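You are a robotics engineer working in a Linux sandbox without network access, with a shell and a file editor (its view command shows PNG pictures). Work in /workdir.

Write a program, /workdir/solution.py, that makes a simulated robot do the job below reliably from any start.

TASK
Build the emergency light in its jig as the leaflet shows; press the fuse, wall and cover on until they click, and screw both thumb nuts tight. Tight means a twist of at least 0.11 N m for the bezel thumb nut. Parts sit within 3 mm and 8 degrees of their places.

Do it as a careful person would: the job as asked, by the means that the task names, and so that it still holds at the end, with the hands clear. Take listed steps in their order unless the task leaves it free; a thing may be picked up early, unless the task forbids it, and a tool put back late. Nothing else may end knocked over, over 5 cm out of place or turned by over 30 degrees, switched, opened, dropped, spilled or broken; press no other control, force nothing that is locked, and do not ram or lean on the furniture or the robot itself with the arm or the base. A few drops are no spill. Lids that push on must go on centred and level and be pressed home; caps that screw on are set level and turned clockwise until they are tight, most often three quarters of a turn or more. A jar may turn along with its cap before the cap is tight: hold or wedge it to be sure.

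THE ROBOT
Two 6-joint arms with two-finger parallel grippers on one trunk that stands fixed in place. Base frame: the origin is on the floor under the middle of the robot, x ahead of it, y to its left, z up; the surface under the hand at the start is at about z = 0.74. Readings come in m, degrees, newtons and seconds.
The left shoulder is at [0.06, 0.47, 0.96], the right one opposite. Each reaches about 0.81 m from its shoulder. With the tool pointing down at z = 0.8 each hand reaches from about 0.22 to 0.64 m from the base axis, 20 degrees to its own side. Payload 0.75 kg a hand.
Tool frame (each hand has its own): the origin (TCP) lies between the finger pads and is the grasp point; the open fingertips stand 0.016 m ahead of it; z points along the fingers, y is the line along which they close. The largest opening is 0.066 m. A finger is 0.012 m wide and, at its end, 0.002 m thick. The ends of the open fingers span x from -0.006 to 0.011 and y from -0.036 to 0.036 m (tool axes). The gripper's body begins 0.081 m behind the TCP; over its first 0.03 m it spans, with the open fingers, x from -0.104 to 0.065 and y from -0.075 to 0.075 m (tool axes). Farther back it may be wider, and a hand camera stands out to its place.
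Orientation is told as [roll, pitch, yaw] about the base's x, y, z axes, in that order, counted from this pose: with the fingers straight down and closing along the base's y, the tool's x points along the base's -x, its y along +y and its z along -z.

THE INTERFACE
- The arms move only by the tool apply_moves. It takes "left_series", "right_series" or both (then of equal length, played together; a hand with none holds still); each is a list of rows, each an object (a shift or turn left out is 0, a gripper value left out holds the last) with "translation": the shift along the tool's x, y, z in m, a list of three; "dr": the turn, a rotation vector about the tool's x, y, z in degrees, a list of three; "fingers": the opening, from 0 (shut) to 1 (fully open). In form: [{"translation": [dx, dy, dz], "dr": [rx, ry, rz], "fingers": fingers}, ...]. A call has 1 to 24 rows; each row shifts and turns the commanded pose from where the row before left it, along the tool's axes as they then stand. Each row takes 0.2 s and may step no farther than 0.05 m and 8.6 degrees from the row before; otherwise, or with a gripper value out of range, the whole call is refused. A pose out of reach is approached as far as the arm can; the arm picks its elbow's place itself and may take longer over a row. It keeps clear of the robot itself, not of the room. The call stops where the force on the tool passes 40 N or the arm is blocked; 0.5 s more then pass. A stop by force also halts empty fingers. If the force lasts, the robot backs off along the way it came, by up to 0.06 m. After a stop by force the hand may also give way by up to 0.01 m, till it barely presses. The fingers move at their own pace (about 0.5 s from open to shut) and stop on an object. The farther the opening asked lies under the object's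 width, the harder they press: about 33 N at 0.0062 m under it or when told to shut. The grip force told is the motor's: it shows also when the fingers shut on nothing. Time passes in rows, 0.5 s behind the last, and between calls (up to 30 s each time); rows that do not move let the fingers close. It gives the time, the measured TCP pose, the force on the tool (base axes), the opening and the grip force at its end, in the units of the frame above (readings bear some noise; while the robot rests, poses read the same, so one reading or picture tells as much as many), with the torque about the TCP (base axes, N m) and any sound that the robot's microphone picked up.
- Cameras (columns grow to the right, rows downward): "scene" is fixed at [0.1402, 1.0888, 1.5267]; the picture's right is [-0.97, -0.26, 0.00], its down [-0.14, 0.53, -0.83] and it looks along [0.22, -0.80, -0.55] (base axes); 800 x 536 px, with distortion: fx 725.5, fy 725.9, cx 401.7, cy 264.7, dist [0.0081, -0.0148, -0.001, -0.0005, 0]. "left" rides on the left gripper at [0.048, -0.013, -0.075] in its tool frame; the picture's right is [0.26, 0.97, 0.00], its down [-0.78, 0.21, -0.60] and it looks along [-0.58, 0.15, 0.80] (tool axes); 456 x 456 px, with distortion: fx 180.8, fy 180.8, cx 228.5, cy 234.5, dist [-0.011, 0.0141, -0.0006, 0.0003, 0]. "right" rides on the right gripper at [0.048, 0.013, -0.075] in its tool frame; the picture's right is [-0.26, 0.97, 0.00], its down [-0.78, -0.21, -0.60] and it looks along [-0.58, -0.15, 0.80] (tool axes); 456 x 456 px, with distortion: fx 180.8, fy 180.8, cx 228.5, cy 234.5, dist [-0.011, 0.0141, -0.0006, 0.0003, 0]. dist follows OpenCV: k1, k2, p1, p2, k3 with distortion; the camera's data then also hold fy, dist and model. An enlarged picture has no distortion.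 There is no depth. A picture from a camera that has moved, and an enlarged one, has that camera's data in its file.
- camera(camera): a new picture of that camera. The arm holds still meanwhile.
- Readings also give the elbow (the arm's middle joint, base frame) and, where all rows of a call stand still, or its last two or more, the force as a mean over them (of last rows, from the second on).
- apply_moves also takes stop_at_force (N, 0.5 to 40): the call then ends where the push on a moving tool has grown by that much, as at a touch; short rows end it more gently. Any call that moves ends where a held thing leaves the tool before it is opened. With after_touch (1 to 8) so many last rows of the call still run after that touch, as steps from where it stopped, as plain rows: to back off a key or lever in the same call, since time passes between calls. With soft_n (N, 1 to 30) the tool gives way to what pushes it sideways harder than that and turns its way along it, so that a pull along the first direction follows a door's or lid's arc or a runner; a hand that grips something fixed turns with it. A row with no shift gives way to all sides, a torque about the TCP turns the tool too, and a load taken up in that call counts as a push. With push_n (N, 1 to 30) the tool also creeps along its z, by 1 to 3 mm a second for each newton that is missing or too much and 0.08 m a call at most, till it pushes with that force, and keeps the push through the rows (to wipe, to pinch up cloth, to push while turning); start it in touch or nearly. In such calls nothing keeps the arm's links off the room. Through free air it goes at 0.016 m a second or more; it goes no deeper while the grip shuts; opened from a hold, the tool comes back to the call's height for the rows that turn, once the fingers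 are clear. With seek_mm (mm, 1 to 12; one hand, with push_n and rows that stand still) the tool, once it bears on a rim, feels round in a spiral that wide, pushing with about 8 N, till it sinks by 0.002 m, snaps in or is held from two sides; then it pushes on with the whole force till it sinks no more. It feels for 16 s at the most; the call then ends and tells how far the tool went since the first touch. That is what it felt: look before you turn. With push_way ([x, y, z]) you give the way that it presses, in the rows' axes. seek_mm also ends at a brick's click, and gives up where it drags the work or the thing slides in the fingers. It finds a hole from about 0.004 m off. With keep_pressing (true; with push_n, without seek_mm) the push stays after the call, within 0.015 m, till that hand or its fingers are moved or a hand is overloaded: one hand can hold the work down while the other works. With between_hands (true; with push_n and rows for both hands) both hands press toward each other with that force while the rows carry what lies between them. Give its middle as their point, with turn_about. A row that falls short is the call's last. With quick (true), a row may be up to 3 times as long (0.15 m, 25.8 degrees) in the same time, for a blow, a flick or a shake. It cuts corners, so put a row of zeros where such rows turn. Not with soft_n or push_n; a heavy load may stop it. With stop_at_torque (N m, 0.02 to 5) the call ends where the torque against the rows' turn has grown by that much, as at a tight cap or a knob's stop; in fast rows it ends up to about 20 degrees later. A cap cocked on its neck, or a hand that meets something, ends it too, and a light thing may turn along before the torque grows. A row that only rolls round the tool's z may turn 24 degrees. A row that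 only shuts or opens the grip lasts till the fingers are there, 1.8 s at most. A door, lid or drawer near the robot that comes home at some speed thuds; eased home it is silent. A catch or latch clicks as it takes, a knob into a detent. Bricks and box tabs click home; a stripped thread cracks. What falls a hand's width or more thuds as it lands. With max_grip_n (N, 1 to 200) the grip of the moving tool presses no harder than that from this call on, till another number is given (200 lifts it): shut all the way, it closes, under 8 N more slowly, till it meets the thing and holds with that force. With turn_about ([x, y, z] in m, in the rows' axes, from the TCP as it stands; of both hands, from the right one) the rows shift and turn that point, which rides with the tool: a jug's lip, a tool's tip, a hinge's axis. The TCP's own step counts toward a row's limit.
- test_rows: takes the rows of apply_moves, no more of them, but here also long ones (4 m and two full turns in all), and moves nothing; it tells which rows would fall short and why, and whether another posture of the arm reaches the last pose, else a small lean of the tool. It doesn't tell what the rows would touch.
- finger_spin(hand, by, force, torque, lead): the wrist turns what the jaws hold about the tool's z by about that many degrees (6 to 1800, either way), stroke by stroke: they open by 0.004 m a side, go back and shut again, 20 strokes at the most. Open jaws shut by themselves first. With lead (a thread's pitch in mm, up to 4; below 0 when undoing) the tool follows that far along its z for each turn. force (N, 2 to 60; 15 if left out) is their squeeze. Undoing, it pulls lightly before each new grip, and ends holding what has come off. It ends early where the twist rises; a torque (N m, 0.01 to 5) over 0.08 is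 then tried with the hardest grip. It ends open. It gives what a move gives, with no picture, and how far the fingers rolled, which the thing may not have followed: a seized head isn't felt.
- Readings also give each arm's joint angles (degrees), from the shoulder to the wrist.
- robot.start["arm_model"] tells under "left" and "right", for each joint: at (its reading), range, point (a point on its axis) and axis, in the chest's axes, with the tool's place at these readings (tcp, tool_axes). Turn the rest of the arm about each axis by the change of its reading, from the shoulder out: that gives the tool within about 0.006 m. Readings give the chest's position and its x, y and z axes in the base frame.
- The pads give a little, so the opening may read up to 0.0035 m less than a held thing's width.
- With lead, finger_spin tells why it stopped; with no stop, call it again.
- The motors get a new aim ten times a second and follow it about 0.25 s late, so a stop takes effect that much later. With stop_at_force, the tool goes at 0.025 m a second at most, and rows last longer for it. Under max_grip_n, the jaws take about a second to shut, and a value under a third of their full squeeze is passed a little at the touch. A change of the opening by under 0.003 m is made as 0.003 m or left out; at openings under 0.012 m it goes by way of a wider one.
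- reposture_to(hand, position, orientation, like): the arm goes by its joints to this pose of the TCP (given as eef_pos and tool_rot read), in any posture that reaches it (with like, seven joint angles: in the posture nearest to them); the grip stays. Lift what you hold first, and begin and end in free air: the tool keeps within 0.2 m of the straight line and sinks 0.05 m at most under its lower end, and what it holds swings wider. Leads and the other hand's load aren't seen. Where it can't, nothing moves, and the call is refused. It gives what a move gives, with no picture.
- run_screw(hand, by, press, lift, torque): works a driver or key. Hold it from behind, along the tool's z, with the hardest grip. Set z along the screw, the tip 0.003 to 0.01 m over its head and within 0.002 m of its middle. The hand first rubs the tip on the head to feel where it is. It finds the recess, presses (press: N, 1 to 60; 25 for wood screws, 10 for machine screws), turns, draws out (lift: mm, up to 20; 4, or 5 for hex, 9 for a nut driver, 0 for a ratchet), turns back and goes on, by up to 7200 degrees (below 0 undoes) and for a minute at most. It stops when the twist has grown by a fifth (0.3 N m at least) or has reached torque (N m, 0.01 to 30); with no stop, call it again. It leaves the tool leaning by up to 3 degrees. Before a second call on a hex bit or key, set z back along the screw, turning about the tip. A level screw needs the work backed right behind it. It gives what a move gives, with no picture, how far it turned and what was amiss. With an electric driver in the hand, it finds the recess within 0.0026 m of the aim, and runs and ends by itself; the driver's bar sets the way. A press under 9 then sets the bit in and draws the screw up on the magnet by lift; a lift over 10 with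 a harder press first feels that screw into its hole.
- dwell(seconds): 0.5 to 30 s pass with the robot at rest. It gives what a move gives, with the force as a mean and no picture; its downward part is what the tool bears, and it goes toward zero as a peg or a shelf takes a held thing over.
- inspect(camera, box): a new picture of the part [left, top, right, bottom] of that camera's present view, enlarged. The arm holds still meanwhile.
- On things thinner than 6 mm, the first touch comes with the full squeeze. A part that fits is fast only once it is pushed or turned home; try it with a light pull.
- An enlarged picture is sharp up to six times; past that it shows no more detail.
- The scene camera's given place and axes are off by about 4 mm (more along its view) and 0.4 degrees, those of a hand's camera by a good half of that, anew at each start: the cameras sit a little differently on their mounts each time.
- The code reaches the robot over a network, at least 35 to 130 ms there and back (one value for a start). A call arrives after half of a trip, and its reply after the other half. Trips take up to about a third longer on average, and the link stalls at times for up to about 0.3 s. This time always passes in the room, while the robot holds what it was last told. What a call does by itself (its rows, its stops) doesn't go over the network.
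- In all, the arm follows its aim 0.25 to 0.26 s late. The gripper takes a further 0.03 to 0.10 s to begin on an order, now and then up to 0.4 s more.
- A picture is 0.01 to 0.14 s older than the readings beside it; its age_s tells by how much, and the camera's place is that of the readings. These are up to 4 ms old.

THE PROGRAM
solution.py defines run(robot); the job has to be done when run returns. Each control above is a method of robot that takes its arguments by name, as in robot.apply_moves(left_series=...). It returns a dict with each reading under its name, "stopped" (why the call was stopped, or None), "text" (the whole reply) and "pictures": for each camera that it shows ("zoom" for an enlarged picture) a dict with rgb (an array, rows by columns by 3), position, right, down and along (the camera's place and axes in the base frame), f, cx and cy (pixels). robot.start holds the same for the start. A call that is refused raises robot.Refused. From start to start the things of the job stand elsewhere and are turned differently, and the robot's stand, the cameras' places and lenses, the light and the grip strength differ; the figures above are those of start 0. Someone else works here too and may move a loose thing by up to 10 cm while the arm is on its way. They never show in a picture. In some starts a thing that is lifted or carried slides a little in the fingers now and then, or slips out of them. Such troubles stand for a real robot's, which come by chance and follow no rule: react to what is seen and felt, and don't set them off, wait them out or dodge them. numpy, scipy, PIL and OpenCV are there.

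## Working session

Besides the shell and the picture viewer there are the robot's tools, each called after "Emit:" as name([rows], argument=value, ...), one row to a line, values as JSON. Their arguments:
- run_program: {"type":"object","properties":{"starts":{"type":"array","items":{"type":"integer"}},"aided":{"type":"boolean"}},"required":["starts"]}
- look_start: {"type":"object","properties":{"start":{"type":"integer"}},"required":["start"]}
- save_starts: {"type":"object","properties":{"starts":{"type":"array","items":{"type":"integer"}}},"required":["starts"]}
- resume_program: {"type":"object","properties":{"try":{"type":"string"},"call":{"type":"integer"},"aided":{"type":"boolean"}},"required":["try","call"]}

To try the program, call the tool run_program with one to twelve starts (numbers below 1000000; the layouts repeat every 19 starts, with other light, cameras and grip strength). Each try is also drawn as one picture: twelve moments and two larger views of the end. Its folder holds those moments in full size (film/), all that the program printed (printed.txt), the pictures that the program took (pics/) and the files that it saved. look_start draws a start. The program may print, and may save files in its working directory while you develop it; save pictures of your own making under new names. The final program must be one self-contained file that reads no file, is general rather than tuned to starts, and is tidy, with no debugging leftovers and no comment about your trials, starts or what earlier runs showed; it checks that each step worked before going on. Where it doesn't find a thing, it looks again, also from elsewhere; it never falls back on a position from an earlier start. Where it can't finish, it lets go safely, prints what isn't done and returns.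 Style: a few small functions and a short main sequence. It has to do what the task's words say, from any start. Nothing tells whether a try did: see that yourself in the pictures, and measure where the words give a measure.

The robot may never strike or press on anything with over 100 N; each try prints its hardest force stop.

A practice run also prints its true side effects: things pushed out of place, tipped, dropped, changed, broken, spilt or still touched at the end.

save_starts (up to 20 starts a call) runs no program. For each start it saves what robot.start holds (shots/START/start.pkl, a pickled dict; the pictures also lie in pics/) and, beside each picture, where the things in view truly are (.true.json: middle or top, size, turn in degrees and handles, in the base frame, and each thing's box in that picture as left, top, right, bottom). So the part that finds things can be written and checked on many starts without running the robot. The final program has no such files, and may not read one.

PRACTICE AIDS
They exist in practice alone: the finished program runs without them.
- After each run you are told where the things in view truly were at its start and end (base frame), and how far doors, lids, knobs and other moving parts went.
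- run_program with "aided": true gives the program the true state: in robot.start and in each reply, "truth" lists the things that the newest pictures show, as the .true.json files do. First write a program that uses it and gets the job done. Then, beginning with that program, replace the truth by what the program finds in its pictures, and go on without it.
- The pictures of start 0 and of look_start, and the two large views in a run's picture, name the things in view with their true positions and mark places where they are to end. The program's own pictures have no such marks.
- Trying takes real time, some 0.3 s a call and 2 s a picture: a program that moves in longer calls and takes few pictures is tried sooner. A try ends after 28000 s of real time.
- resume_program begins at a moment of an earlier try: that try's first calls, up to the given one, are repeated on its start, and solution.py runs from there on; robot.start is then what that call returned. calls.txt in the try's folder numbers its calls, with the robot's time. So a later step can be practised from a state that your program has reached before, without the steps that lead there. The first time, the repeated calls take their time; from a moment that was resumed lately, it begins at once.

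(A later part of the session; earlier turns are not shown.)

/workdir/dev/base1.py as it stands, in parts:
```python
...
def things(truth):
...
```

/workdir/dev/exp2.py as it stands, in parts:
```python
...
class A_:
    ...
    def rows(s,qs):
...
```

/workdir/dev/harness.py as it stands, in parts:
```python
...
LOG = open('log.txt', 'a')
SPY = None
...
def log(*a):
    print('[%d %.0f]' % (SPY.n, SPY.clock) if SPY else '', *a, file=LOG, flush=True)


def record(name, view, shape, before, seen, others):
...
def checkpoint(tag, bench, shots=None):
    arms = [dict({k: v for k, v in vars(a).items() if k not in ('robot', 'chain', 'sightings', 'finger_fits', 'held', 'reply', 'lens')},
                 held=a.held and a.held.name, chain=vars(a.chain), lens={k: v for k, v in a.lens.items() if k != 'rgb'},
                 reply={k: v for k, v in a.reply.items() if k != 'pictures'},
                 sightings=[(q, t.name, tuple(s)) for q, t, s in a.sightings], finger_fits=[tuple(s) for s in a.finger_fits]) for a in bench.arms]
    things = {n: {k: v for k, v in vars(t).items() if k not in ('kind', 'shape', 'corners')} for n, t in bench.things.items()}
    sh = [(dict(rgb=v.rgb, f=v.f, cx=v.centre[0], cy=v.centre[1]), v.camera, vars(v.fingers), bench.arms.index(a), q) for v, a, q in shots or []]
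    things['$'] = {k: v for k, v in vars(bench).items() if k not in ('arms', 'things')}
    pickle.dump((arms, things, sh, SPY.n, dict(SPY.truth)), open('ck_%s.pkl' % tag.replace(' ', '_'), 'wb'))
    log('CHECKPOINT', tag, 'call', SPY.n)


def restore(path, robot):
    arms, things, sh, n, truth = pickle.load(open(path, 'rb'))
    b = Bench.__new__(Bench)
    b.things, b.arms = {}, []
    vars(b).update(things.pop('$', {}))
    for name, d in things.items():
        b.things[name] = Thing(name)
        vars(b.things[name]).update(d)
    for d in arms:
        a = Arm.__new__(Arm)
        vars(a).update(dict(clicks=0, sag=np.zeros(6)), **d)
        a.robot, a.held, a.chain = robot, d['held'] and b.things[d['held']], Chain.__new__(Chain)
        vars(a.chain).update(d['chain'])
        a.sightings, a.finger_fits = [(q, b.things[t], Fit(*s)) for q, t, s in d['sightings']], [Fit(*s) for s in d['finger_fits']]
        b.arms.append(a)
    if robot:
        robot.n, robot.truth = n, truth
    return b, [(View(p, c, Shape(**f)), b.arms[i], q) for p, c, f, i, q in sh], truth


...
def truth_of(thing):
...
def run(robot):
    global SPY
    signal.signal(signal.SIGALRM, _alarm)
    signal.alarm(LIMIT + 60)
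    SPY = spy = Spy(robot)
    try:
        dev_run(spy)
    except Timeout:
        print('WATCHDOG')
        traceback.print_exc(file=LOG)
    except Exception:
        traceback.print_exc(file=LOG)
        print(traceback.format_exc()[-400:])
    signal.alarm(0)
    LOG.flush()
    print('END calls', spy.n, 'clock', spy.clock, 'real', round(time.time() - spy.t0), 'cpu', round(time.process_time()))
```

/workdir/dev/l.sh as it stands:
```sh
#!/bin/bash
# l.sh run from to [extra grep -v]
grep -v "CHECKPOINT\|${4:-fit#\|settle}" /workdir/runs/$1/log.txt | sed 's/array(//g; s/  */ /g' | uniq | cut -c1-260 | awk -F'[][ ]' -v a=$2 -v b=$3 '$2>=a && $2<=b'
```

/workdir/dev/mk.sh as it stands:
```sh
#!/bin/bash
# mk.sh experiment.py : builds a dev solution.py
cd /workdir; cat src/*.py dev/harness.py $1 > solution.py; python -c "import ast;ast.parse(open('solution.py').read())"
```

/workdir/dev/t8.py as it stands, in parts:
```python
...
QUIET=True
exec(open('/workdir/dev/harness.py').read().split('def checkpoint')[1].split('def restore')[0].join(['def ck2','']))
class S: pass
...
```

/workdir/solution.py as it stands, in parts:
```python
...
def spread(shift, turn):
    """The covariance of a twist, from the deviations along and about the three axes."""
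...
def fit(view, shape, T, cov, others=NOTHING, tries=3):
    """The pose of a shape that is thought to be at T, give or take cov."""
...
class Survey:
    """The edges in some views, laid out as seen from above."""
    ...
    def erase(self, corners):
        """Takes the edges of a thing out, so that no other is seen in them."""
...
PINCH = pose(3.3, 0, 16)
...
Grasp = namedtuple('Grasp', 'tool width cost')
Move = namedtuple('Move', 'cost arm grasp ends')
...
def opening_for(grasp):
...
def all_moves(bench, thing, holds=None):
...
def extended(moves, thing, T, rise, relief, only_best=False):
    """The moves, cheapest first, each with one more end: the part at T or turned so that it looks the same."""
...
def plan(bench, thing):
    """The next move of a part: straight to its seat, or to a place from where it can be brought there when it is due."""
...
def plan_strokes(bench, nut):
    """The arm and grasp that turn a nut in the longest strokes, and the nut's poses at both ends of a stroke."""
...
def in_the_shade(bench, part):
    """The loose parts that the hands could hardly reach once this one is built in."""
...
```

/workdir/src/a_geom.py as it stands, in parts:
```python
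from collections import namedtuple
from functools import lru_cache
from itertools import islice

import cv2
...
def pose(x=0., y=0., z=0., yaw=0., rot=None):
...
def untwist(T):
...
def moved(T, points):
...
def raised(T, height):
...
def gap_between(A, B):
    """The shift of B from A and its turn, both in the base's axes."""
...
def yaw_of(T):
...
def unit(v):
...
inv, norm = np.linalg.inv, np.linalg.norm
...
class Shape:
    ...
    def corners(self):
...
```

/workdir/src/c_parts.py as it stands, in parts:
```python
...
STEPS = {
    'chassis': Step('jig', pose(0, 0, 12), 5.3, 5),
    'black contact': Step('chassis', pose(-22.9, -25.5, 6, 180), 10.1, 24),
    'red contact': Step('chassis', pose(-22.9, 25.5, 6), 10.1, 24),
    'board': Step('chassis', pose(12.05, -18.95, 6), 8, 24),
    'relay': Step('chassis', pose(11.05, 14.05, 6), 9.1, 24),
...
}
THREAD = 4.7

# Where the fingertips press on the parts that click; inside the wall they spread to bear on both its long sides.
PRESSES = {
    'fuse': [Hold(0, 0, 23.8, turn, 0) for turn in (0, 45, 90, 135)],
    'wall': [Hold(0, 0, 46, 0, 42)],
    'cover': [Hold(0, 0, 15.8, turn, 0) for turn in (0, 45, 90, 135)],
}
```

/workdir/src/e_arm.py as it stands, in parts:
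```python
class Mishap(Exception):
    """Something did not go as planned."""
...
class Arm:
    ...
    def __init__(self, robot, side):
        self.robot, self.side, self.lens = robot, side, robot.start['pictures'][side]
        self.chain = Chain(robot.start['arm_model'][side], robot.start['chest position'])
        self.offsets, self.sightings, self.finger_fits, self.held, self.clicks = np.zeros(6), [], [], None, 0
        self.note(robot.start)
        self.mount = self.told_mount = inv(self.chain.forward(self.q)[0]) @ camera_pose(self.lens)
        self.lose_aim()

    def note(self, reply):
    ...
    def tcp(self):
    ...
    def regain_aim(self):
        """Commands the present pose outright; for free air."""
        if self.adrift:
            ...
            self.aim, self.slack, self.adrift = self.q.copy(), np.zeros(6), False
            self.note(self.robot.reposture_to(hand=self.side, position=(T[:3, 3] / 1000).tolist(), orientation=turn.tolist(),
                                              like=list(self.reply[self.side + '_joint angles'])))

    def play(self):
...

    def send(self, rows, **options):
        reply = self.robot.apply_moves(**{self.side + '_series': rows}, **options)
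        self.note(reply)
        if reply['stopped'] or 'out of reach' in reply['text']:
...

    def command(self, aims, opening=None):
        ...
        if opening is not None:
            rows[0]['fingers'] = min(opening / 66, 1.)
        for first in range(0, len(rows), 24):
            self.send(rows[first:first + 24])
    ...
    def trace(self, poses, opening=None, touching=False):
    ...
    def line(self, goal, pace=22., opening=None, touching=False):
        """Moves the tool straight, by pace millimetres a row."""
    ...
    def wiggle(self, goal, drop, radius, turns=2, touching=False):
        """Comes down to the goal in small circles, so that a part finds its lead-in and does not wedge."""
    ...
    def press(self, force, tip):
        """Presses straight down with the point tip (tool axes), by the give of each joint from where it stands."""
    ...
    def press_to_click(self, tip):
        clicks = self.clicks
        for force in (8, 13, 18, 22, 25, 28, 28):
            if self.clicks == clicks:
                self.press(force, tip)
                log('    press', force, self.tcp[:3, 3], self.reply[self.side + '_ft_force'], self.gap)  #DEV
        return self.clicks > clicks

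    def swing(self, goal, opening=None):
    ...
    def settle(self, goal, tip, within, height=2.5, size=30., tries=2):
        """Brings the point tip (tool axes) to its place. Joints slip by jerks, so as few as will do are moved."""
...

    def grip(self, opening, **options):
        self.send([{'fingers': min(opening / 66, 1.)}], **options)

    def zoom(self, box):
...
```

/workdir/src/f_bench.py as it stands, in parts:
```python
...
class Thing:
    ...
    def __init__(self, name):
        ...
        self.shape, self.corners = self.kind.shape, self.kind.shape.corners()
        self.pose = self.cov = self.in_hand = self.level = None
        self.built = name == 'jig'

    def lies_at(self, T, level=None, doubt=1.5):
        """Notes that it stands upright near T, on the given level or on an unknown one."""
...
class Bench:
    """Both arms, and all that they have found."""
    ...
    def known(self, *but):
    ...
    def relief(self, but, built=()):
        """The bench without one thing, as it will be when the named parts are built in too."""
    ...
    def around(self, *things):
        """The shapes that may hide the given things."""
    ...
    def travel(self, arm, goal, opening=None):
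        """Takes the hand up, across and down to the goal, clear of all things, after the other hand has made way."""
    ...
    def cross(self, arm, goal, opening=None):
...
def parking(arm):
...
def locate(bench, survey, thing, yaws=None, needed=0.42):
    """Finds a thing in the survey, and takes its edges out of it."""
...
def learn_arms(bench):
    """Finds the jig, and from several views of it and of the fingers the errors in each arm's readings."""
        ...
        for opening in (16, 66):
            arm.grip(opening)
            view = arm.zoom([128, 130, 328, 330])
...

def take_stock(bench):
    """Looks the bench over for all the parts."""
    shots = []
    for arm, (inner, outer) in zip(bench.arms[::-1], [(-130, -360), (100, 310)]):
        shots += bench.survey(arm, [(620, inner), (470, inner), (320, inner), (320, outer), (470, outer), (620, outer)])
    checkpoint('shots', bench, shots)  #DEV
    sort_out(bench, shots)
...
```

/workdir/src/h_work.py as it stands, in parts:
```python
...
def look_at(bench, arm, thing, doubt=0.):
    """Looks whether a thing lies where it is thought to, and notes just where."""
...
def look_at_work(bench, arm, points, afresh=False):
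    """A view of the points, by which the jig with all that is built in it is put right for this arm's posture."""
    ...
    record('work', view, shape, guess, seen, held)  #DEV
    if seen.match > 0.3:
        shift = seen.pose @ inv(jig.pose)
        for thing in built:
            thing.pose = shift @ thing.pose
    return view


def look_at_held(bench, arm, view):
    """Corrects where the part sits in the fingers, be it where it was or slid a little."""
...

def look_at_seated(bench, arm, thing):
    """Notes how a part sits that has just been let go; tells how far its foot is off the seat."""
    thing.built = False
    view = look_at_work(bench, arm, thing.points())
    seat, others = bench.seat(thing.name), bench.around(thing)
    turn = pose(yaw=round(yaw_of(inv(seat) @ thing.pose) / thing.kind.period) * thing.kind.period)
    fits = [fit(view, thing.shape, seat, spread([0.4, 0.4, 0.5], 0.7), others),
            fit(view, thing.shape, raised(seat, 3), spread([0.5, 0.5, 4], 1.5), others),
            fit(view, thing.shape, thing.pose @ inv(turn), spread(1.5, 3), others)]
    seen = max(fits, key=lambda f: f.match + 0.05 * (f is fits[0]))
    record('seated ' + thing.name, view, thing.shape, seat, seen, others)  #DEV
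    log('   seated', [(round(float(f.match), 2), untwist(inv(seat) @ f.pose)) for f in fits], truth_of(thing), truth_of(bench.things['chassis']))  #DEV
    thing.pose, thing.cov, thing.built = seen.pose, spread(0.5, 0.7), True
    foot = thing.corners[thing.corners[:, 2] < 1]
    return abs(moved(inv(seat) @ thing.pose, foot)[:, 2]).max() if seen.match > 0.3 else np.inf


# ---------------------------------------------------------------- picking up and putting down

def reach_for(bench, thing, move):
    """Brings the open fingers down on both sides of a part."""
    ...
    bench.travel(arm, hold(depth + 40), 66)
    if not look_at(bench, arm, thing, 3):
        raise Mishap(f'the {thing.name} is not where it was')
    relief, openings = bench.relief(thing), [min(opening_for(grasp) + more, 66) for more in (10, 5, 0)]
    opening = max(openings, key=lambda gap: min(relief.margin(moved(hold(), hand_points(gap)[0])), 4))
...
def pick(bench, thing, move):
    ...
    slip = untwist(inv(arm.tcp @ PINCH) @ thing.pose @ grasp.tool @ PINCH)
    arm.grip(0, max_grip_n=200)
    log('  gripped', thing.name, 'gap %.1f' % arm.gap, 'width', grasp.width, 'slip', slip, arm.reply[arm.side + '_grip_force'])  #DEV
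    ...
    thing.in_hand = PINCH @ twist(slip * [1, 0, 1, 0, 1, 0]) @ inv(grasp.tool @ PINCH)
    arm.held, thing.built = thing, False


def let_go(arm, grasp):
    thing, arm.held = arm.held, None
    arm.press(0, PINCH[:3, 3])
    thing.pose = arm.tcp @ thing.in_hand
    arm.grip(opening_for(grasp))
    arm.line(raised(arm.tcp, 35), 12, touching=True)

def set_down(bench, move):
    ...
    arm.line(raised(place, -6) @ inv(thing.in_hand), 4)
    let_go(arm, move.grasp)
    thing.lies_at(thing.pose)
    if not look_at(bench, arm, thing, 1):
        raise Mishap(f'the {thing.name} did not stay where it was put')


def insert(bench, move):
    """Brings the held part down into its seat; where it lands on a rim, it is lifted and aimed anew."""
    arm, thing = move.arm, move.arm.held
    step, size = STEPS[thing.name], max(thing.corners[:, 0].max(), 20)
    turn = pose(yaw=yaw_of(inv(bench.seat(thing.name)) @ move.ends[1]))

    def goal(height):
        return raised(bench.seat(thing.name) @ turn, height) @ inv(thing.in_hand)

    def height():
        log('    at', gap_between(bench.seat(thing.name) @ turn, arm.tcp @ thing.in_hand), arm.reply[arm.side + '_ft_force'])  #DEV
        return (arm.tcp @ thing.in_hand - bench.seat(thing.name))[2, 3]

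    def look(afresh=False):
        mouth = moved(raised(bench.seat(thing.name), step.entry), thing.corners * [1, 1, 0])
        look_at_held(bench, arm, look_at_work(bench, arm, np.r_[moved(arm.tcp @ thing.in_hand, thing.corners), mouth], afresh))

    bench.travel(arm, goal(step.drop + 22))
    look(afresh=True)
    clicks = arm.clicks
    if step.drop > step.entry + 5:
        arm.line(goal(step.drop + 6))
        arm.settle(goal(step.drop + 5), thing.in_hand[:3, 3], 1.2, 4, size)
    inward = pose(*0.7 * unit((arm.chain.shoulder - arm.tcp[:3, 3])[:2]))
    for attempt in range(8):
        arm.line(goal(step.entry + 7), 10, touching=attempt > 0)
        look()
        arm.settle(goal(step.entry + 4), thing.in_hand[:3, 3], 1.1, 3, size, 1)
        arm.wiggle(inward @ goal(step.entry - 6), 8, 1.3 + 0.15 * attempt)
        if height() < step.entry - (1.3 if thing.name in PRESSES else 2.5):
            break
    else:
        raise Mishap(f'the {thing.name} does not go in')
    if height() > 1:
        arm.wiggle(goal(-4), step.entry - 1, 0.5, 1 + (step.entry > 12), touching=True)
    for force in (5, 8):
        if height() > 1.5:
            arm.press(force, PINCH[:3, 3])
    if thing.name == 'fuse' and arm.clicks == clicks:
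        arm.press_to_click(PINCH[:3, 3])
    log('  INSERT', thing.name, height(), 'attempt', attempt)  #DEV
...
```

```bash
cd /workdir
python - <<'EOF'
p='src/a_geom.py'; s=open(p).read()
s=s.replace("from functools import lru_cache\nfrom itertools import islice\n","from contextlib import suppress\nfrom functools import lru_cache\n")
open(p,'w').write(s)

p='src/e_arm.py'; s=open(p).read()
s=s.replace("""        self.offsets, self.sightings, self.finger_fits, self.held, self.clicks = np.zeros(6), [], [], None, 0
""","""        self.offsets, self.sightings, self.finger_fits = np.zeros(6), [], []
        self.held, self.opening, self.clicks = None, 66, 0
""")
s=s.replace("""            self.note(self.robot.reposture_to(hand=self.side, position=(T[:3, 3] / 1000).tolist(), orientation=turn.tolist(),
                                              like=list(self.reply[self.side + '_joint angles'])))
""","""            with suppress(self.robot.Refused):
                self.note(self.robot.reposture_to(hand=self.side, position=(T[:3, 3] / 1000).tolist(),
                                                  orientation=turn.tolist(), like=list(self.reply[self.side + '_joint angles'])))
""")
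s=s.replace("""    def send(self, rows, **options):
        reply = self.robot.apply_moves(**{self.side + '_series': rows}, **options)
""","""    def send(self, rows):
        reply = self.robot.apply_moves(**{self.side + '_series': rows})
""")
s=s.replace("""            rows[0]['fingers'] = min(opening / 66, 1.)
""","""            rows[0]['fingers'], self.opening = opening / 66, opening
""")
s=s.replace("""    def grip(self, opening, **options):
        self.send([{'fingers': min(opening / 66, 1.)}], **options)
""","""    def clamp(self, outward=False):
        self.send([{'fingers': float(outward)}])

    def release(self, opening=None):
        \"\"\"Sets the fingers to the opening, or to the one that they had before they were clamped.\"\"\"
        self.opening = self.opening if opening is None else opening
        self.send([{'fingers': self.opening / 66}])
""")
s=s.replace("""        clicks = self.clicks
        for force in (8, 13, 18, 22, 25, 28, 28):
            if self.clicks == clicks:
                self.press(force, tip)
                log('    press', force, self.tcp[:3, 3], self.reply[self.side + '_ft_force'], self.gap)  #DEV
        return self.clicks > clicks
""","""        clicks = self.clicks
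        with suppress(Mishap):
            for force in (8, 13, 18, 22, 25, 28, 28):
                if self.clicks == clicks:
                    self.press(force, tip)
                    log('    press', force, self.tcp[:3, 3], self.reply[self.side + '_ft_force'], self.gap)  #DEV
""")
open(p,'w').write(s)

p='src/f_bench.py'; s=open(p).read()
s=s.replace("arm.grip(opening)","arm.release(opening)")
s=s.replace("""        self.pose = self.cov = self.in_hand = self.level = None
        self.built = name == 'jig'
""","""        self.pose = self.cov = self.in_hand = self.level = self.move = None
        self.built, self.clicked, self.missing, self.blanks = name == 'jig', False, False, []
""")
s=s.replace('''def take_stock(bench):
    """Looks the bench over for all the parts."""
    shots = []
    for arm, (inner, outer) in zip(bench.arms[::-1], [(-130, -360), (100, 310)]):
        shots += bench.survey(arm, [(620, inner), (470, inner), (320, inner), (320, outer), (470, outer), (620, outer)])
''','''def survey_all(bench, shift=0):
    shots = []
    for arm, (inner, outer) in zip(bench.arms[::-1], [(-130, -360), (100, 310)]):
        spots = [(620, inner), (470, inner), (320, inner), (320, outer), (470, outer), (620, outer)]
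        shots += bench.survey(arm, np.add(spots, shift))
    return shots


def take_stock(bench):
    """Looks the bench over for all the parts."""
    shots = survey_all(bench)
''')
s+='''

def find_again(bench, thing):
    """Looks for a thing around its last place, and then all over the bench."""
    last, thing.pose = thing.pose, None
    for shift in ([] if last is None else [None]) + [30, -30]:
        if shift is None:
            arm = min(bench.arms, key=lambda arm: norm(arm.chain.shoulder - last[:3, 3]))
            shots = bench.survey(arm, last[:2, 3] + [(60, 0), (-60, 0)])
        else:
            shots = survey_all(bench, shift)
        checkpoint('again%d' % SPY.n, bench, shots)  #DEV
        survey = Survey([view for view, _, _ in shots])
        for points in [other.points() for other in bench.known()] + thing.blanks[1:]:
            survey.erase(points)
        if locate(bench, survey, thing):
            thing.missing = False
            return
        raise GiveUp()  #DEV
    raise Mishap(f'the {thing.name} is not to be seen')
'''
open(p,'w').write(s)

p='src/h_work.py'; s=open(p).read()
s=s.replace("""    if not look_at(bench, arm, thing, 3):
        raise Mishap(f'the {thing.name} is not where it was')
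""","""    if not look_at(bench, arm, thing, 3) and not look_at(bench, arm, thing, 8):
        thing.missing = True
        thing.blanks.append(thing.points())
        raise Mishap(f'the {thing.name} is not where it was')
""")
s=s.replace("arm.grip(0, max_grip_n=200)","arm.clamp()")
s=s.replace("    arm.held, thing.built = thing, False\n","    arm.held, thing.move, thing.blanks = thing, move, []\n")
s=s.replace("""def let_go(arm, grasp):
    thing, arm.held = arm.held, None
""","""def let_go(arm):
    thing, arm.held = arm.held, None
""").replace("    arm.grip(opening_for(grasp))\n","    arm.release(opening_for(thing.move.grasp))\n").replace("let_go(arm, move.grasp)","let_go(arm)")
s=s.replace("""    if not look_at(bench, arm, thing, 1):
        raise Mishap(f'the {thing.name} did not stay""","""    if not look_at(bench, arm, thing, 1):
        thing.missing = True
        raise Mishap(f'the {thing.name} did not stay""")
# the work look tells whether it saw enough
s=s.replace("""    if seen.match > 0.3:
        shift = seen.pose @ inv(jig.pose)
        for thing in built:
            thing.pose = shift @ thing.pose
    return view
""","""    if seen.match > 0.3:
        shift = seen.pose @ inv(jig.pose)
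        for thing in built:
            thing.pose = shift @ thing.pose
    return view, seen.match > 0.3 and seen.points > 100
""")
a=s.index("def look_at_seated");b=s.index("# ---------------------------------------------------------------- picking")
s=s[:a]+'''def look_at_seated(bench, arm, thing):
    """Notes how a part sits that has just been let go; gives its shift and turn from the seat, or None if it is not seen."""
    thing.built = False
    view, _ = look_at_work(bench, arm, thing.points())
    seat, others = bench.seat(thing.name), bench.around(thing)
    turn = pose(yaw=round(yaw_of(inv(seat) @ thing.pose) / thing.kind.period) * thing.kind.period)
    fits = [fit(view, thing.shape, seat, spread([0.4, 0.4, 0.5], 0.7), others),
            fit(view, thing.shape, raised(seat, 3), spread([0.5, 0.5, 4], 1.5), others),
            fit(view, thing.shape, thing.pose @ inv(turn), spread(1.5, 3), others)]
    seen = max(fits, key=lambda f: f.match + 0.05 * (f is fits[0]))
    record('seated ' + thing.name, view, thing.shape, seat, seen, others)  #DEV
    log('   seated', [(round(float(f.match), 2), untwist(inv(seat) @ f.pose)) for f in fits])  #DEV
    log('   truth', truth_of(thing), truth_of(bench.things['chassis']))  #DEV
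    thing.pose, thing.cov, thing.built = seen.pose, spread(0.5, 0.7), True
    return untwist(inv(seat) @ seen.pose) if seen.match > 0.36 else None


'''+s[b:]
a=s.index("def insert(")
s=s[:a]+'''def insert(bench, move):
    """Brings the held part down into its seat; where it lands on a rim, it is lifted and aimed anew."""
    arm, thing = move.arm, move.arm.held
    step, size = STEPS[thing.name], max(thing.corners[:, 0].max(), 20)
    turn = pose(yaw=yaw_of(inv(bench.seat(thing.name)) @ move.ends[1]))

    def goal(height):
        return raised(bench.seat(thing.name) @ turn, height) @ inv(thing.in_hand)

    def height():
        log('    at', gap_between(bench.seat(thing.name) @ turn, arm.tcp @ thing.in_hand), arm.reply[arm.side + '_ft_force'])  #DEV
        return (arm.tcp @ thing.in_hand - bench.seat(thing.name))[2, 3]

    def look(afresh=False):
        mouth = moved(raised(bench.seat(thing.name), step.entry), thing.corners * [1, 1, 0])
        view, seen = look_at_work(bench, arm, np.r_[moved(arm.tcp @ thing.in_hand, thing.corners), mouth], afresh)
        look_at_held(bench, arm, view)
        return seen

    bench.travel(arm, goal(step.drop + 22))
    if not look(afresh=True):
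        bench.travel(arm, pose(-75) @ goal(step.drop + 40))
        look(afresh=True)
        bench.travel(arm, goal(step.drop + 22))
    if step.drop > step.entry + 5:
        arm.line(goal(step.drop + 6))
        arm.settle(goal(step.drop + 5), thing.in_hand[:3, 3], 1.2, 4, size)
    inward, clicks = pose(*0.7 * unit((arm.chain.shoulder - arm.tcp[:3, 3])[:2])), arm.clicks
    for attempt in range(8):
        arm.line(goal(step.entry + 7), 10, touching=attempt > 0)
        look()
        arm.settle(goal(step.entry + 4), thing.in_hand[:3, 3], 1.1, 3, size, 1)
        arm.wiggle(inward @ goal(step.entry - 6), 8, 1.3 + 0.15 * attempt)
        if height() < step.entry - (1.3 if thing.name in PRESSES else 2.5):
            break
    else:
        raise Mishap(f'the {thing.name} does not go in')
    with suppress(Mishap):
        if height() > 1:
            arm.wiggle(goal(-4), step.entry - 1, 0.5, 1 + (step.entry > 12), touching=True)
        for force in (5, 8):
            if height() > 1.5:
                arm.press(force, PINCH[:3, 3])
        if thing.name == 'fuse' and arm.clicks == clicks:
            arm.press_to_click(PINCH[:3, 3])
    log('  INSERT', thing.name, height(), 'attempt', attempt)  #DEV
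    thing.built = True
    let_go(arm)
    thing.clicked = arm.clicks > clicks


def press_home(bench, thing):
    """Presses on the middle of a part, harder and harder, until it clicks."""
    move = extended(all_moves(bench, thing, PRESSES[thing.name]), thing, thing.pose, 20, bench.relief(thing), True)[0]
    if move.arm is None:
        raise Mishap(f'no arm can press the {thing.name}')
    arm, tip, spot, gap = move.arm, PINCH[:3, 3], inv(thing.pose) @ move.ends[0] @ move.grasp.tool, move.grasp.width
    bench.travel(arm, raised(thing.pose @ spot, 25), gap)
    look_at_work(bench, arm, thing.points(), afresh=True)
    arm.line(raised(thing.pose @ spot, 10))
    arm.settle(raised(thing.pose @ spot, 9), tip, 1.2, 3)
    arm.line(raised(thing.pose @ spot, 0 if gap else -4), 4)
    clicks = arm.clicks
    if gap:
        arm.clamp(outward=True)
        log('    spread', arm.gap, gap_between(thing.pose @ spot @ PINCH, arm.tcp @ PINCH))  #DEV
    arm.press_to_click(tip)
    arm.press(0, tip)
    arm.release()
    arm.line(raised(arm.tcp, 30), 12, touching=True)
    thing.clicked |= arm.clicks > clicks
    return arm


def screw_down(bench, nut):
    """Turns a nut in strokes about its stud, until it is down and the twist has grown by more than makes it tight."""
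    move = plan_strokes(bench, nut)
    arm, first, sweep = move.arm, yaw_of(move.ends[0]), yaw_of(inv(move.ends[1]) @ move.ends[0])
    yaws, lead, twists = np.linspace(first, first - sweep, 1 + int(sweep / 7.5)), np.zeros(3), []

    def hold(yaw, height=0.):
        return pose(*(nut.pose[:3, 3] + lead + (0, 0, height)), yaw) @ move.grasp.tool

    nut.lies_at(nut.pose)
    reach_for(bench, nut, move)
    for stroke in range(int(8 * 360 / sweep)):
        miss = gap_between(hold(first) @ PINCH, arm.tcp @ PINCH)[:3] + lead
        if stroke:
            arm.clamp()
        arm.trace([hold(yaw, -1.5) for yaw in yaws[1:]], touching=True)
        twists.append(arm.reply[arm.side + '_moment'][2])
        force = arm.reply[arm.side + '_grip_force'], arm.gap  #DEV
        arm.release(opening_for(move.grasp))
        lead -= 0.5 * miss
        arm.trace([hold(yaw) for yaw in yaws[-2::-1]], touching=True)
        if stroke % 2:
            look_at(bench, arm, nut, 0.5)
        left = (nut.pose - bench.seat(nut.name))[2, 3] + THREAD
        log('  stroke', stroke, 'twist', twists[-1], 'left %.1f' % left, 'miss', miss, force)  #DEV
        if left < 2 and min(twists[-3:]) > np.percentile(twists, 25) + TIGHT:
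            return arm.line(raised(arm.tcp, 35), 12, touching=True)
    raise Mishap(f'the {nut.name} does not get tight')
'''
open(p,'w').write(s)
p='src/c_parts.py'; s=open(p).read()
s=s.replace("THREAD = 4.7\n","THREAD, TIGHT = 4.7, 0.12\n")
open(p,'w').write(s)
EOF
cat > src/i_main.py <<'EOF'


# ---------------------------------------------------------------- the job

def move_nearer(bench, thing, move):
    pick(bench, thing, move)
    set_down(bench, move)


def fetch(bench, thing):
    """Gets a part into the hand that can seat it, after the parts that it would put out of reach have been moved."""
    for lost in [t for t in bench.things.values() if t.missing or (t is thing and t.pose is None)]:
        find_again(bench, lost)
    for other in in_the_shade(bench, thing.name):
        move_nearer(bench, other, plan(bench, other))
    for _ in range(3):
        move = plan(bench, thing)
        if at_seat(bench, thing, move):
            return pick(bench, thing, move)
        move_nearer(bench, thing, move)
    raise Mishap(f'the {thing.name} cannot be brought within reach')


def at_seat(bench, thing, move):
    return norm((move.ends[1] - bench.seat(thing.name))[:3, 3]) < 15


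def check_seat(bench, thing):
    """Sees that a part sits in its place, and presses it home if it is one that clicks."""
    off = look_at_seated(bench, thing.move.arm, thing)
    for _ in range(3):
        if thing.name in PRESSES and off is not None and (off[2] > 1.1 or (off[2] > 0.6 and not thing.clicked)):
            off = look_at_seated(bench, press_home(bench, thing), thing)
    log('RESULT', thing.name, off, thing.clicked)  #DEV
    if off is None or norm(off[:3]) > 2.7 or norm(off[3:]) > 6:
        thing.built, thing.missing = thing.clicked, off is None and not thing.clicked
        raise Mishap(f'the {thing.name} does not sit in its place')


def fit_part(bench, thing):
    """Takes a part from wherever it is, in a hand or on the bench, to its seat."""
    for arm in bench.arms:
        if arm.held and not (arm.held is thing and at_seat(bench, thing, thing.move)):
            set_down(bench, arm.held.move)
    if not thing.built:
        if all(arm.held is None for arm in bench.arms):
            fetch(bench, thing)
        checkpoint('held ' + thing.name, bench)  #DEV
        insert(bench, thing.move)
    check_seat(bench, thing)


def back_off(bench):
    """After a mishap: notes what has been dropped, frees the empty fingers and lifts the hands."""
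    for arm in bench.arms:
        thing = arm.held
        if thing and arm.gap < thing.move.grasp.width / 3:
            thing.pose, thing.missing, arm.held = arm.tcp @ thing.in_hand, True, None
            log('DROPPED', thing.name, thing.pose[:3, 3])  #DEV
        with suppress(Mishap):
            if not arm.held:
                arm.release()
            if arm.tcp[2, 3] < 950:
                arm.line(raised(arm.tcp, 40), 12, touching=True)


def persist(bench, step, *things):
    """Tries a step again and again; tells whether it came off."""
    for _ in range(6):
        try:
            step(bench, *things)
            return True
        except Mishap as trouble:
            print(trouble)
            log('MISHAP', trouble)  #DEV
            back_off(bench)
    return False


def clear_away(bench):
    for arm in bench.arms:
        bench.cross(arm, parking(arm))
EOF
cat > dev/exp18.py <<'EOF'
LIMIT=5000
class GiveUp(Exception): pass
def print(*a):
    if a and str(a[0]).startswith(('END','WATCH','Trace','SKIP')): sys.stdout.write(' '.join(map(str,a))+'\n')
def dev_run(robot):
    bench=Bench(robot)
    learn_arms(bench)
    take_stock(bench)
    log('STOCK missing',[n for n,t in bench.things.items() if t.pose is None])
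    checkpoint('stock',bench)
    skipped=[]
    for part in STEPS:
        thing=bench.things[part]
        checkpoint(part,bench)
        try:
            ok=persist(bench,fit_part,thing)
        except GiveUp:
            ok=False
        if not ok:
            log('SKIP',part); skipped.append(part)
            if any(a.held for a in bench.arms) or part in ('chassis','wall','cover','sink'): break
            for t in bench.things.values():
                if t.missing: t.pose,t.missing=None,False
    else:
        checkpoint('screw',bench)
        for part in ('left nut','right nut'):
            if bench.things[part].built and not persist(bench,screw_down,bench.things[part]): skipped.append('tight '+part)
        clear_away(bench)
    print('SKIP',skipped)
EOF
python - <<'EOF'
p='/workdir/dev/harness.py'; s=open(p).read()
s=s.replace("""    things = {n: {k: v for k, v in vars(t).items() if k not in ('kind', 'shape', 'corners')} for n, t in bench.things.items()}
""","""    things = {n: {k: v for k, v in vars(t).items() if k not in ('kind', 'shape', 'corners')} for n, t in bench.things.items()}
    for d in things.values():
        m = d.get('move')
        d['move'] = m and (m.cost, bench.arms.index(m.arm), tuple(m.grasp), m.ends)
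""")
s=s.replace("dict(clicks=0, sag=np.zeros(6))","dict(clicks=0, opening=66, sag=np.zeros(6))")
s=s.replace("""    if robot:
        robot.n""","""    for t in b.things.values():
        t.move = t.move and Move(t.move[0], b.arms[t.move[1]], Grasp(*t.move[2]), t.move[3])
    if robot:
        robot.n""")
s=s.replace("        traceback.print_exc(file=LOG)\n        print(traceback.format_exc()[-400:])","        traceback.print_exc(file=LOG)\n        print('Trace', traceback.format_exc()[-300:])")
s=s.replace("print('[%d %.0f]' % (SPY.n, SPY.clock) if SPY else '', *a, file=LOG, flush=True)","LOG.write(' '.join(map(str, ['[%d %.0f]' % (SPY.n, SPY.clock) if SPY else '', *a])) + '\\n'); LOG.flush()")
open(p,'w').write(s)
EOF
dev/mk.sh dev/exp18.py; grep -n "grip(" src/*.py; python -m pyflakes solution.py 2>/dev/null | head
```

```text
(no output)
```

```bash
cd /workdir && cat > dev/exp19.py <<'EOF'
LIMIT=230
class GiveUp(Exception): pass
def dev_run(robot):
    bench,_,_=restore('/workdir/runs/028_start0/ck_socket.pkl',robot)
    T=bench.things
    for n in ('cover','right nut'):
        persist(bench,fit_part,T[n]); checkpoint(n,bench)
    T['sink'].missing=True
    find_again(bench,T['sink'])
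    restore('ck_cover.pkl',None)
    persist(bench,screw_down,T['right nut'])
EOF
dev/mk.sh dev/exp19.py
```

```text
(no output)
```

Emit:
resume_program(try="028_start0", call=334, aided=true)

```text
start 0: the program ran to its end; ended at 636 s after 100 calls; force stops 0; side effects: el nut0 is still touched; picture: runs/033_start0/film.png
truly, at the start (base frame, m): light chassis middle [0.346, 0.35, 0.759], turned -90.0 degrees; heat sink middle [0.335, 0.009, 0.75], turned -120.0 degrees; lamp lens middle [0.412, 0.204, 0.75], turned -90.0 degrees; reflector cup middle [0.49, 0.236, 0.756], turned -90.0 degrees; led module middle [0.639, 0.294, 0.748], turned 173.0 degrees; reflector cup middle [0.575, -0.04, 0.752], turned 43.0 degrees; led module middle [0.549, 0.195, 0.752], turned 0.0 degrees; lens bezel middle [0.538, -0.22, 0.75], turned -84.0 degrees; red battery contact middle [0.376, -0.154, 0.763], turned -84.0 degrees; black battery contact middle [0.308, -0.161, 0.763], turned -84.0 degrees; changeover relay middle [0.321, -0.217, 0.762], turned -84.0 degrees; charger board middle [0.384, -0.21, 0.757], turned -84.0 degrees; capacitor middle [0.327, -0.274, 0.757], turned -84.0 degrees; switch panel middle [0.46, -0.165, 0.761], turned -84.0 degrees; housing wall middle [0.454, 0.35, 0.772], turned -90.0 degrees; lamp cover middle [0.562, 0.35, 0.785], turned -90.0 degrees
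truly, at the end (base frame, m): light chassis middle [0.474, 0.02, 0.767], turned -90.0 degrees; heat sink middle [0.335, 0.009, 0.75], turned -120.0 degrees; lamp lens middle [0.412, 0.204, 0.75], turned -90.0 degrees; reflector cup middle [0.49, 0.236, 0.756], turned -90.0 degrees; led module middle [0.639, 0.294, 0.748], turned 173.0 degrees; reflector cup middle [0.575, -0.04, 0.752], turned 43.0 degrees; led module middle [0.549, 0.195, 0.752], turned 0.0 degrees; lens bezel middle [0.535, -0.221, 0.75], turned -84.0 degrees; red battery contact middle [0.494, 0.043, 0.777], turned -90.0 degrees; black battery contact middle [0.454, 0.043, 0.777], turned 90.0 degrees; changeover relay middle [0.488, 0.009, 0.776], turned -90.0 degrees; charger board middle [0.453, 0.008, 0.771], turned -90.0 degrees; capacitor middle [0.488, -0.028, 0.771], turned -118.0 degrees; switch panel middle [0.457, -0.167, 0.761], turned -84.0 degrees; socket panel middle [0.461, -0.239, 0.761], turned -84.0 degrees; housing wall middle [0.474, 0.02, 0.786], turned -90.0 degrees
WATCHDOG
END calls 434 clock 636.3 real 235 cpu 26
```

```bash
cd /workdir; dev/l.sh 033_start0 334 640 "settle\|fit#.*held\|  at " | cut -c1-170
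```

```text
[334 0] PLAN cover left cost 3.1 direct 3.1 lean 20 grasp [-18. 0. 9.71] 0 to [479.33 16.09 809.38] -90 stretch [511, 560] room [[8, 8], [4, 8]]
[337 472] fit#0 cover m=0.52 n=982 d=[-1.15 0.2 -0.7 0. -0.09 -0.13]
[339 474] fit#1 cover m=0.50 n=1034 d=[ 0.04 -0.53 -0.57 0.07 -0.03 -0.06]
[342 478] down 66 [-2. -0.37 -0.72 0.02 0.76 -0.25]
[345 480] fit#2 cover m=0.53 n=955 d=[ 0.12 -0.15 -0.28 0.01 0.1 0.03]
[346 482] gripped cover gap 51.5 width 50.2 slip [-0.16 1.17 0.74 -0.33 0.93 0.35] 33.0
[350 488] fit#3 work m=0.00 n=0 d=[ 0. 0. 0. 0. 0. -0.]
[350 488] held [0.52, 0.52] [ 0.12 0.11 -0.34 -0.15 0.17 0.08]
[352 490] fit#5 work m=0.75 n=125 d=[ 0.39 -0.06 0.87 0.05 0.01 0.11]
[352 490] held [0.5, 0.49] [-0.07 0.08 -0.02 0.12 -0.36 0.06]
[355 494] fit#7 work m=0.00 n=0 d=[ 0. 0. 0. -0. -0. 0.]
[355 494] held [0.5, 0.51] [ 0.25 0.32 -0.92 0.46 -1.19 0.14]
[360 504] INSERT cover 1.5469168615609306 attempt 0
[362 507] TEXT apply_moves ['heard: snap'] 'snap'
[364 509] fit#9 work m=0.30 n=826 d=[-0.43 0.22 0.36 0.05 -0.01 -0.14]
[364 509] fit#10 seated cover m=0.48 n=1018 d=[-0.18 0.08 0.8 -0.08 -0.14 0.21]
[364 509] seated [(0.48, [-0.18, 0.08, 0.8 , -0.08, -0.14, 0.21])), (0.49, [-0.29, 0.08, 1.07, -0.05, -0.21, 0.23])), (0.49, [-0.43, 0.1 , 1.19, -0.04, -0.18, 0.25]))]
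[364 509] truth None ([474., 20., 767.]), 'yaw', -90.0, 'tilt', 0, [0.752, 0.782])
[364 509] RESULT cover [-0.18 0.08 0.8 -0.08 -0.14 0.21] True
[364 509] PLAN right nut right cost 1.2 direct 1.2 lean 20 grasp [0. 0. 9.71] 0 to [479.57 -39.78 885.51] 45 stretch [334, 549] room [[8, 8], [8, 8]]
[367 521] fit#11 right nut m=0.89 n=342 d=[-1.33 1.95 0.18 -0.01 -0.04 0.12]
[369 523] fit#12 right nut m=0.90 n=397 d=[-0.28 0.06 -0.06 0. -0.02 -0.2 ]
[372 526] down 35.8 [-0.11 0.12 0.35 -0.08 0.21 -0.17]
[373 526] fit#13 right nut m=0.92 n=399 d=[ 0.11 -0.11 0.22 0. 0.04 0.2 ]
[374 528] gripped right nut gap 16.3 width 17.8 slip [-0.17 0.5 -0.22 0.02 -0.07 -0.41] 33.2
[377 532] fit#14 work m=0.49 n=300 d=[-0.64 -0.77 1.68 0.12 0.25 0.35]
[377 532] held [0.86, 0.86] [ 0.16 -0.11 -0.1 0.09 0.29 -0.07]
[379 534] fit#16 work m=0.62 n=239 d=[-0.21 0.17 0.38 0.1 -0.02 0.05]
[379 534] held [0.91, 0.91] [-0.12 0.09 0.15 0.07 0.13 -0.1 ]
[382 542] INSERT right nut 0.3219633383605469 attempt 0
[386 546] fit#18 work m=0.50 n=219 d=[ 0.35 0.11 -0. 0.05 -0. 0.18]
[386 546] fit#19 seated right nut m=0.88 n=369 d=[-0.15 0.59 0.48 -0.19 0.05 -0.01]
[386 546] seated [(0.88, [-0.15, 0.59, 0.48, -0.19, 0.05, -0.01])), (0.88, [-0.07, 0.47, 0.77, -0.07, 0.15, -0.01])), (0.88, [-0.27, 0.8 , 0.33, 0.15, 0.24, -0.44]))]
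[386 546] truth None ([474., 20., 767.]), 'yaw', -90.0, 'tilt', 0, [0.752, 0.782])
[386 546] RESULT right nut [-0.15 0.59 0.48 -0.19 0.05 -0.01] False
[393 555] fit#20 sink m=0.89 n=297 d=[ 0.43 -0.06 -1.86 0.08 -0.03 0.99]
[393 555] fit#21 sink m=0.81 n=296 d=[-0.61 -0.47 -1.66 -0.03 0.08 0.13]
[393 555] fit#22 sink m=0.41 n=483 d=[-0.67 -2.95 -3.09 -0.02 0.01 6.21]
[393 555] fit#23 sink m=0.35 n=387 d=[ 0.94 -1.13 1.61 -0.01 -0.14 -0.74]
[393 555] fit#24 sink m=0.48 n=588 d=[ 1.29 -0.5 -2.85 -0.05 0.01 -0.45]
[393 555] locate sink [(0.89, 0.59, 340.0, 6.0, 738.0), (0.41, 0.21, 318.0, -28.0, 739.0), (0.48, 0.18, 371.0, 24.0, 739.0)]
[393 555] STROKES right nut right cost 4.4 lean 25 90.00000000000001
[396 567] fit#25 right nut m=0.91 n=358 d=[ 0.22 -0.09 -0.09 0. 0.01 -0.07]
[398 568] fit#26 right nut m=0.90 n=387 d=[-0.05 0.01 -0.01 0.01 -0.02 -0.02]
[401 572] down 35.8 [-0.36 -0.24 -0.2 -0.08 0.12 -0.04]
[402 572] fit#27 right nut m=0.91 n=386 d=[-0.12 -0.27 0.18 0.05 -0. 0.15]
[405 579] stroke 0 twist 0.06 left 5.3 miss [ 0.19 -0.73 -0.42] (0.1, 35.9)
[410 588] fit#28 right nut m=0.92 n=383 d=[ 0.44 0.51 -0.09 0.01 0.01 -0.01]
[410 588] stroke 1 twist 0.09 left 5.2 miss [-0.84 -1.35 -0.78] (32.8, 16.299999999999997)
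[414 597] stroke 2 twist 0.09 left 5.2 miss [ 0.91 -0.99 0.06] (32.5, 16.299999999999997)
[419 606] fit#29 right nut m=0.91 n=388 d=[-0.35 0.09 -0.4 -0. 0.01 0. ]
[419 606] stroke 3 twist 0.12 left 4.8 miss [-1.19 -0.5 -0.3 ] (33.4, 16.299999999999997)
[423 615] stroke 4 twist 0.08 left 4.8 miss [ 0.5 -0.09 0.65] (33.1, 16.299999999999997)
[428 623] fit#30 right nut m=0.92 n=388 d=[ 0.02 0.02 -0.37 0.03 0.02 0.27]
[428 623] stroke 5 twist 0.11 left 4.4 miss [ 0.59 -1.56 -0.9 ] (32.6, 16.299999999999997)
[432 632] stroke 6 twist 0.12 left 4.4 miss [-0.23 0.26 1.01] (33.6, 16.299999999999997)
```

```bash
cd /workdir && sed -i 's/^LIMIT=5000/LIMIT=4800/' dev/exp18.py && dev/mk.sh dev/exp18.py
```

```text
(no output)
```

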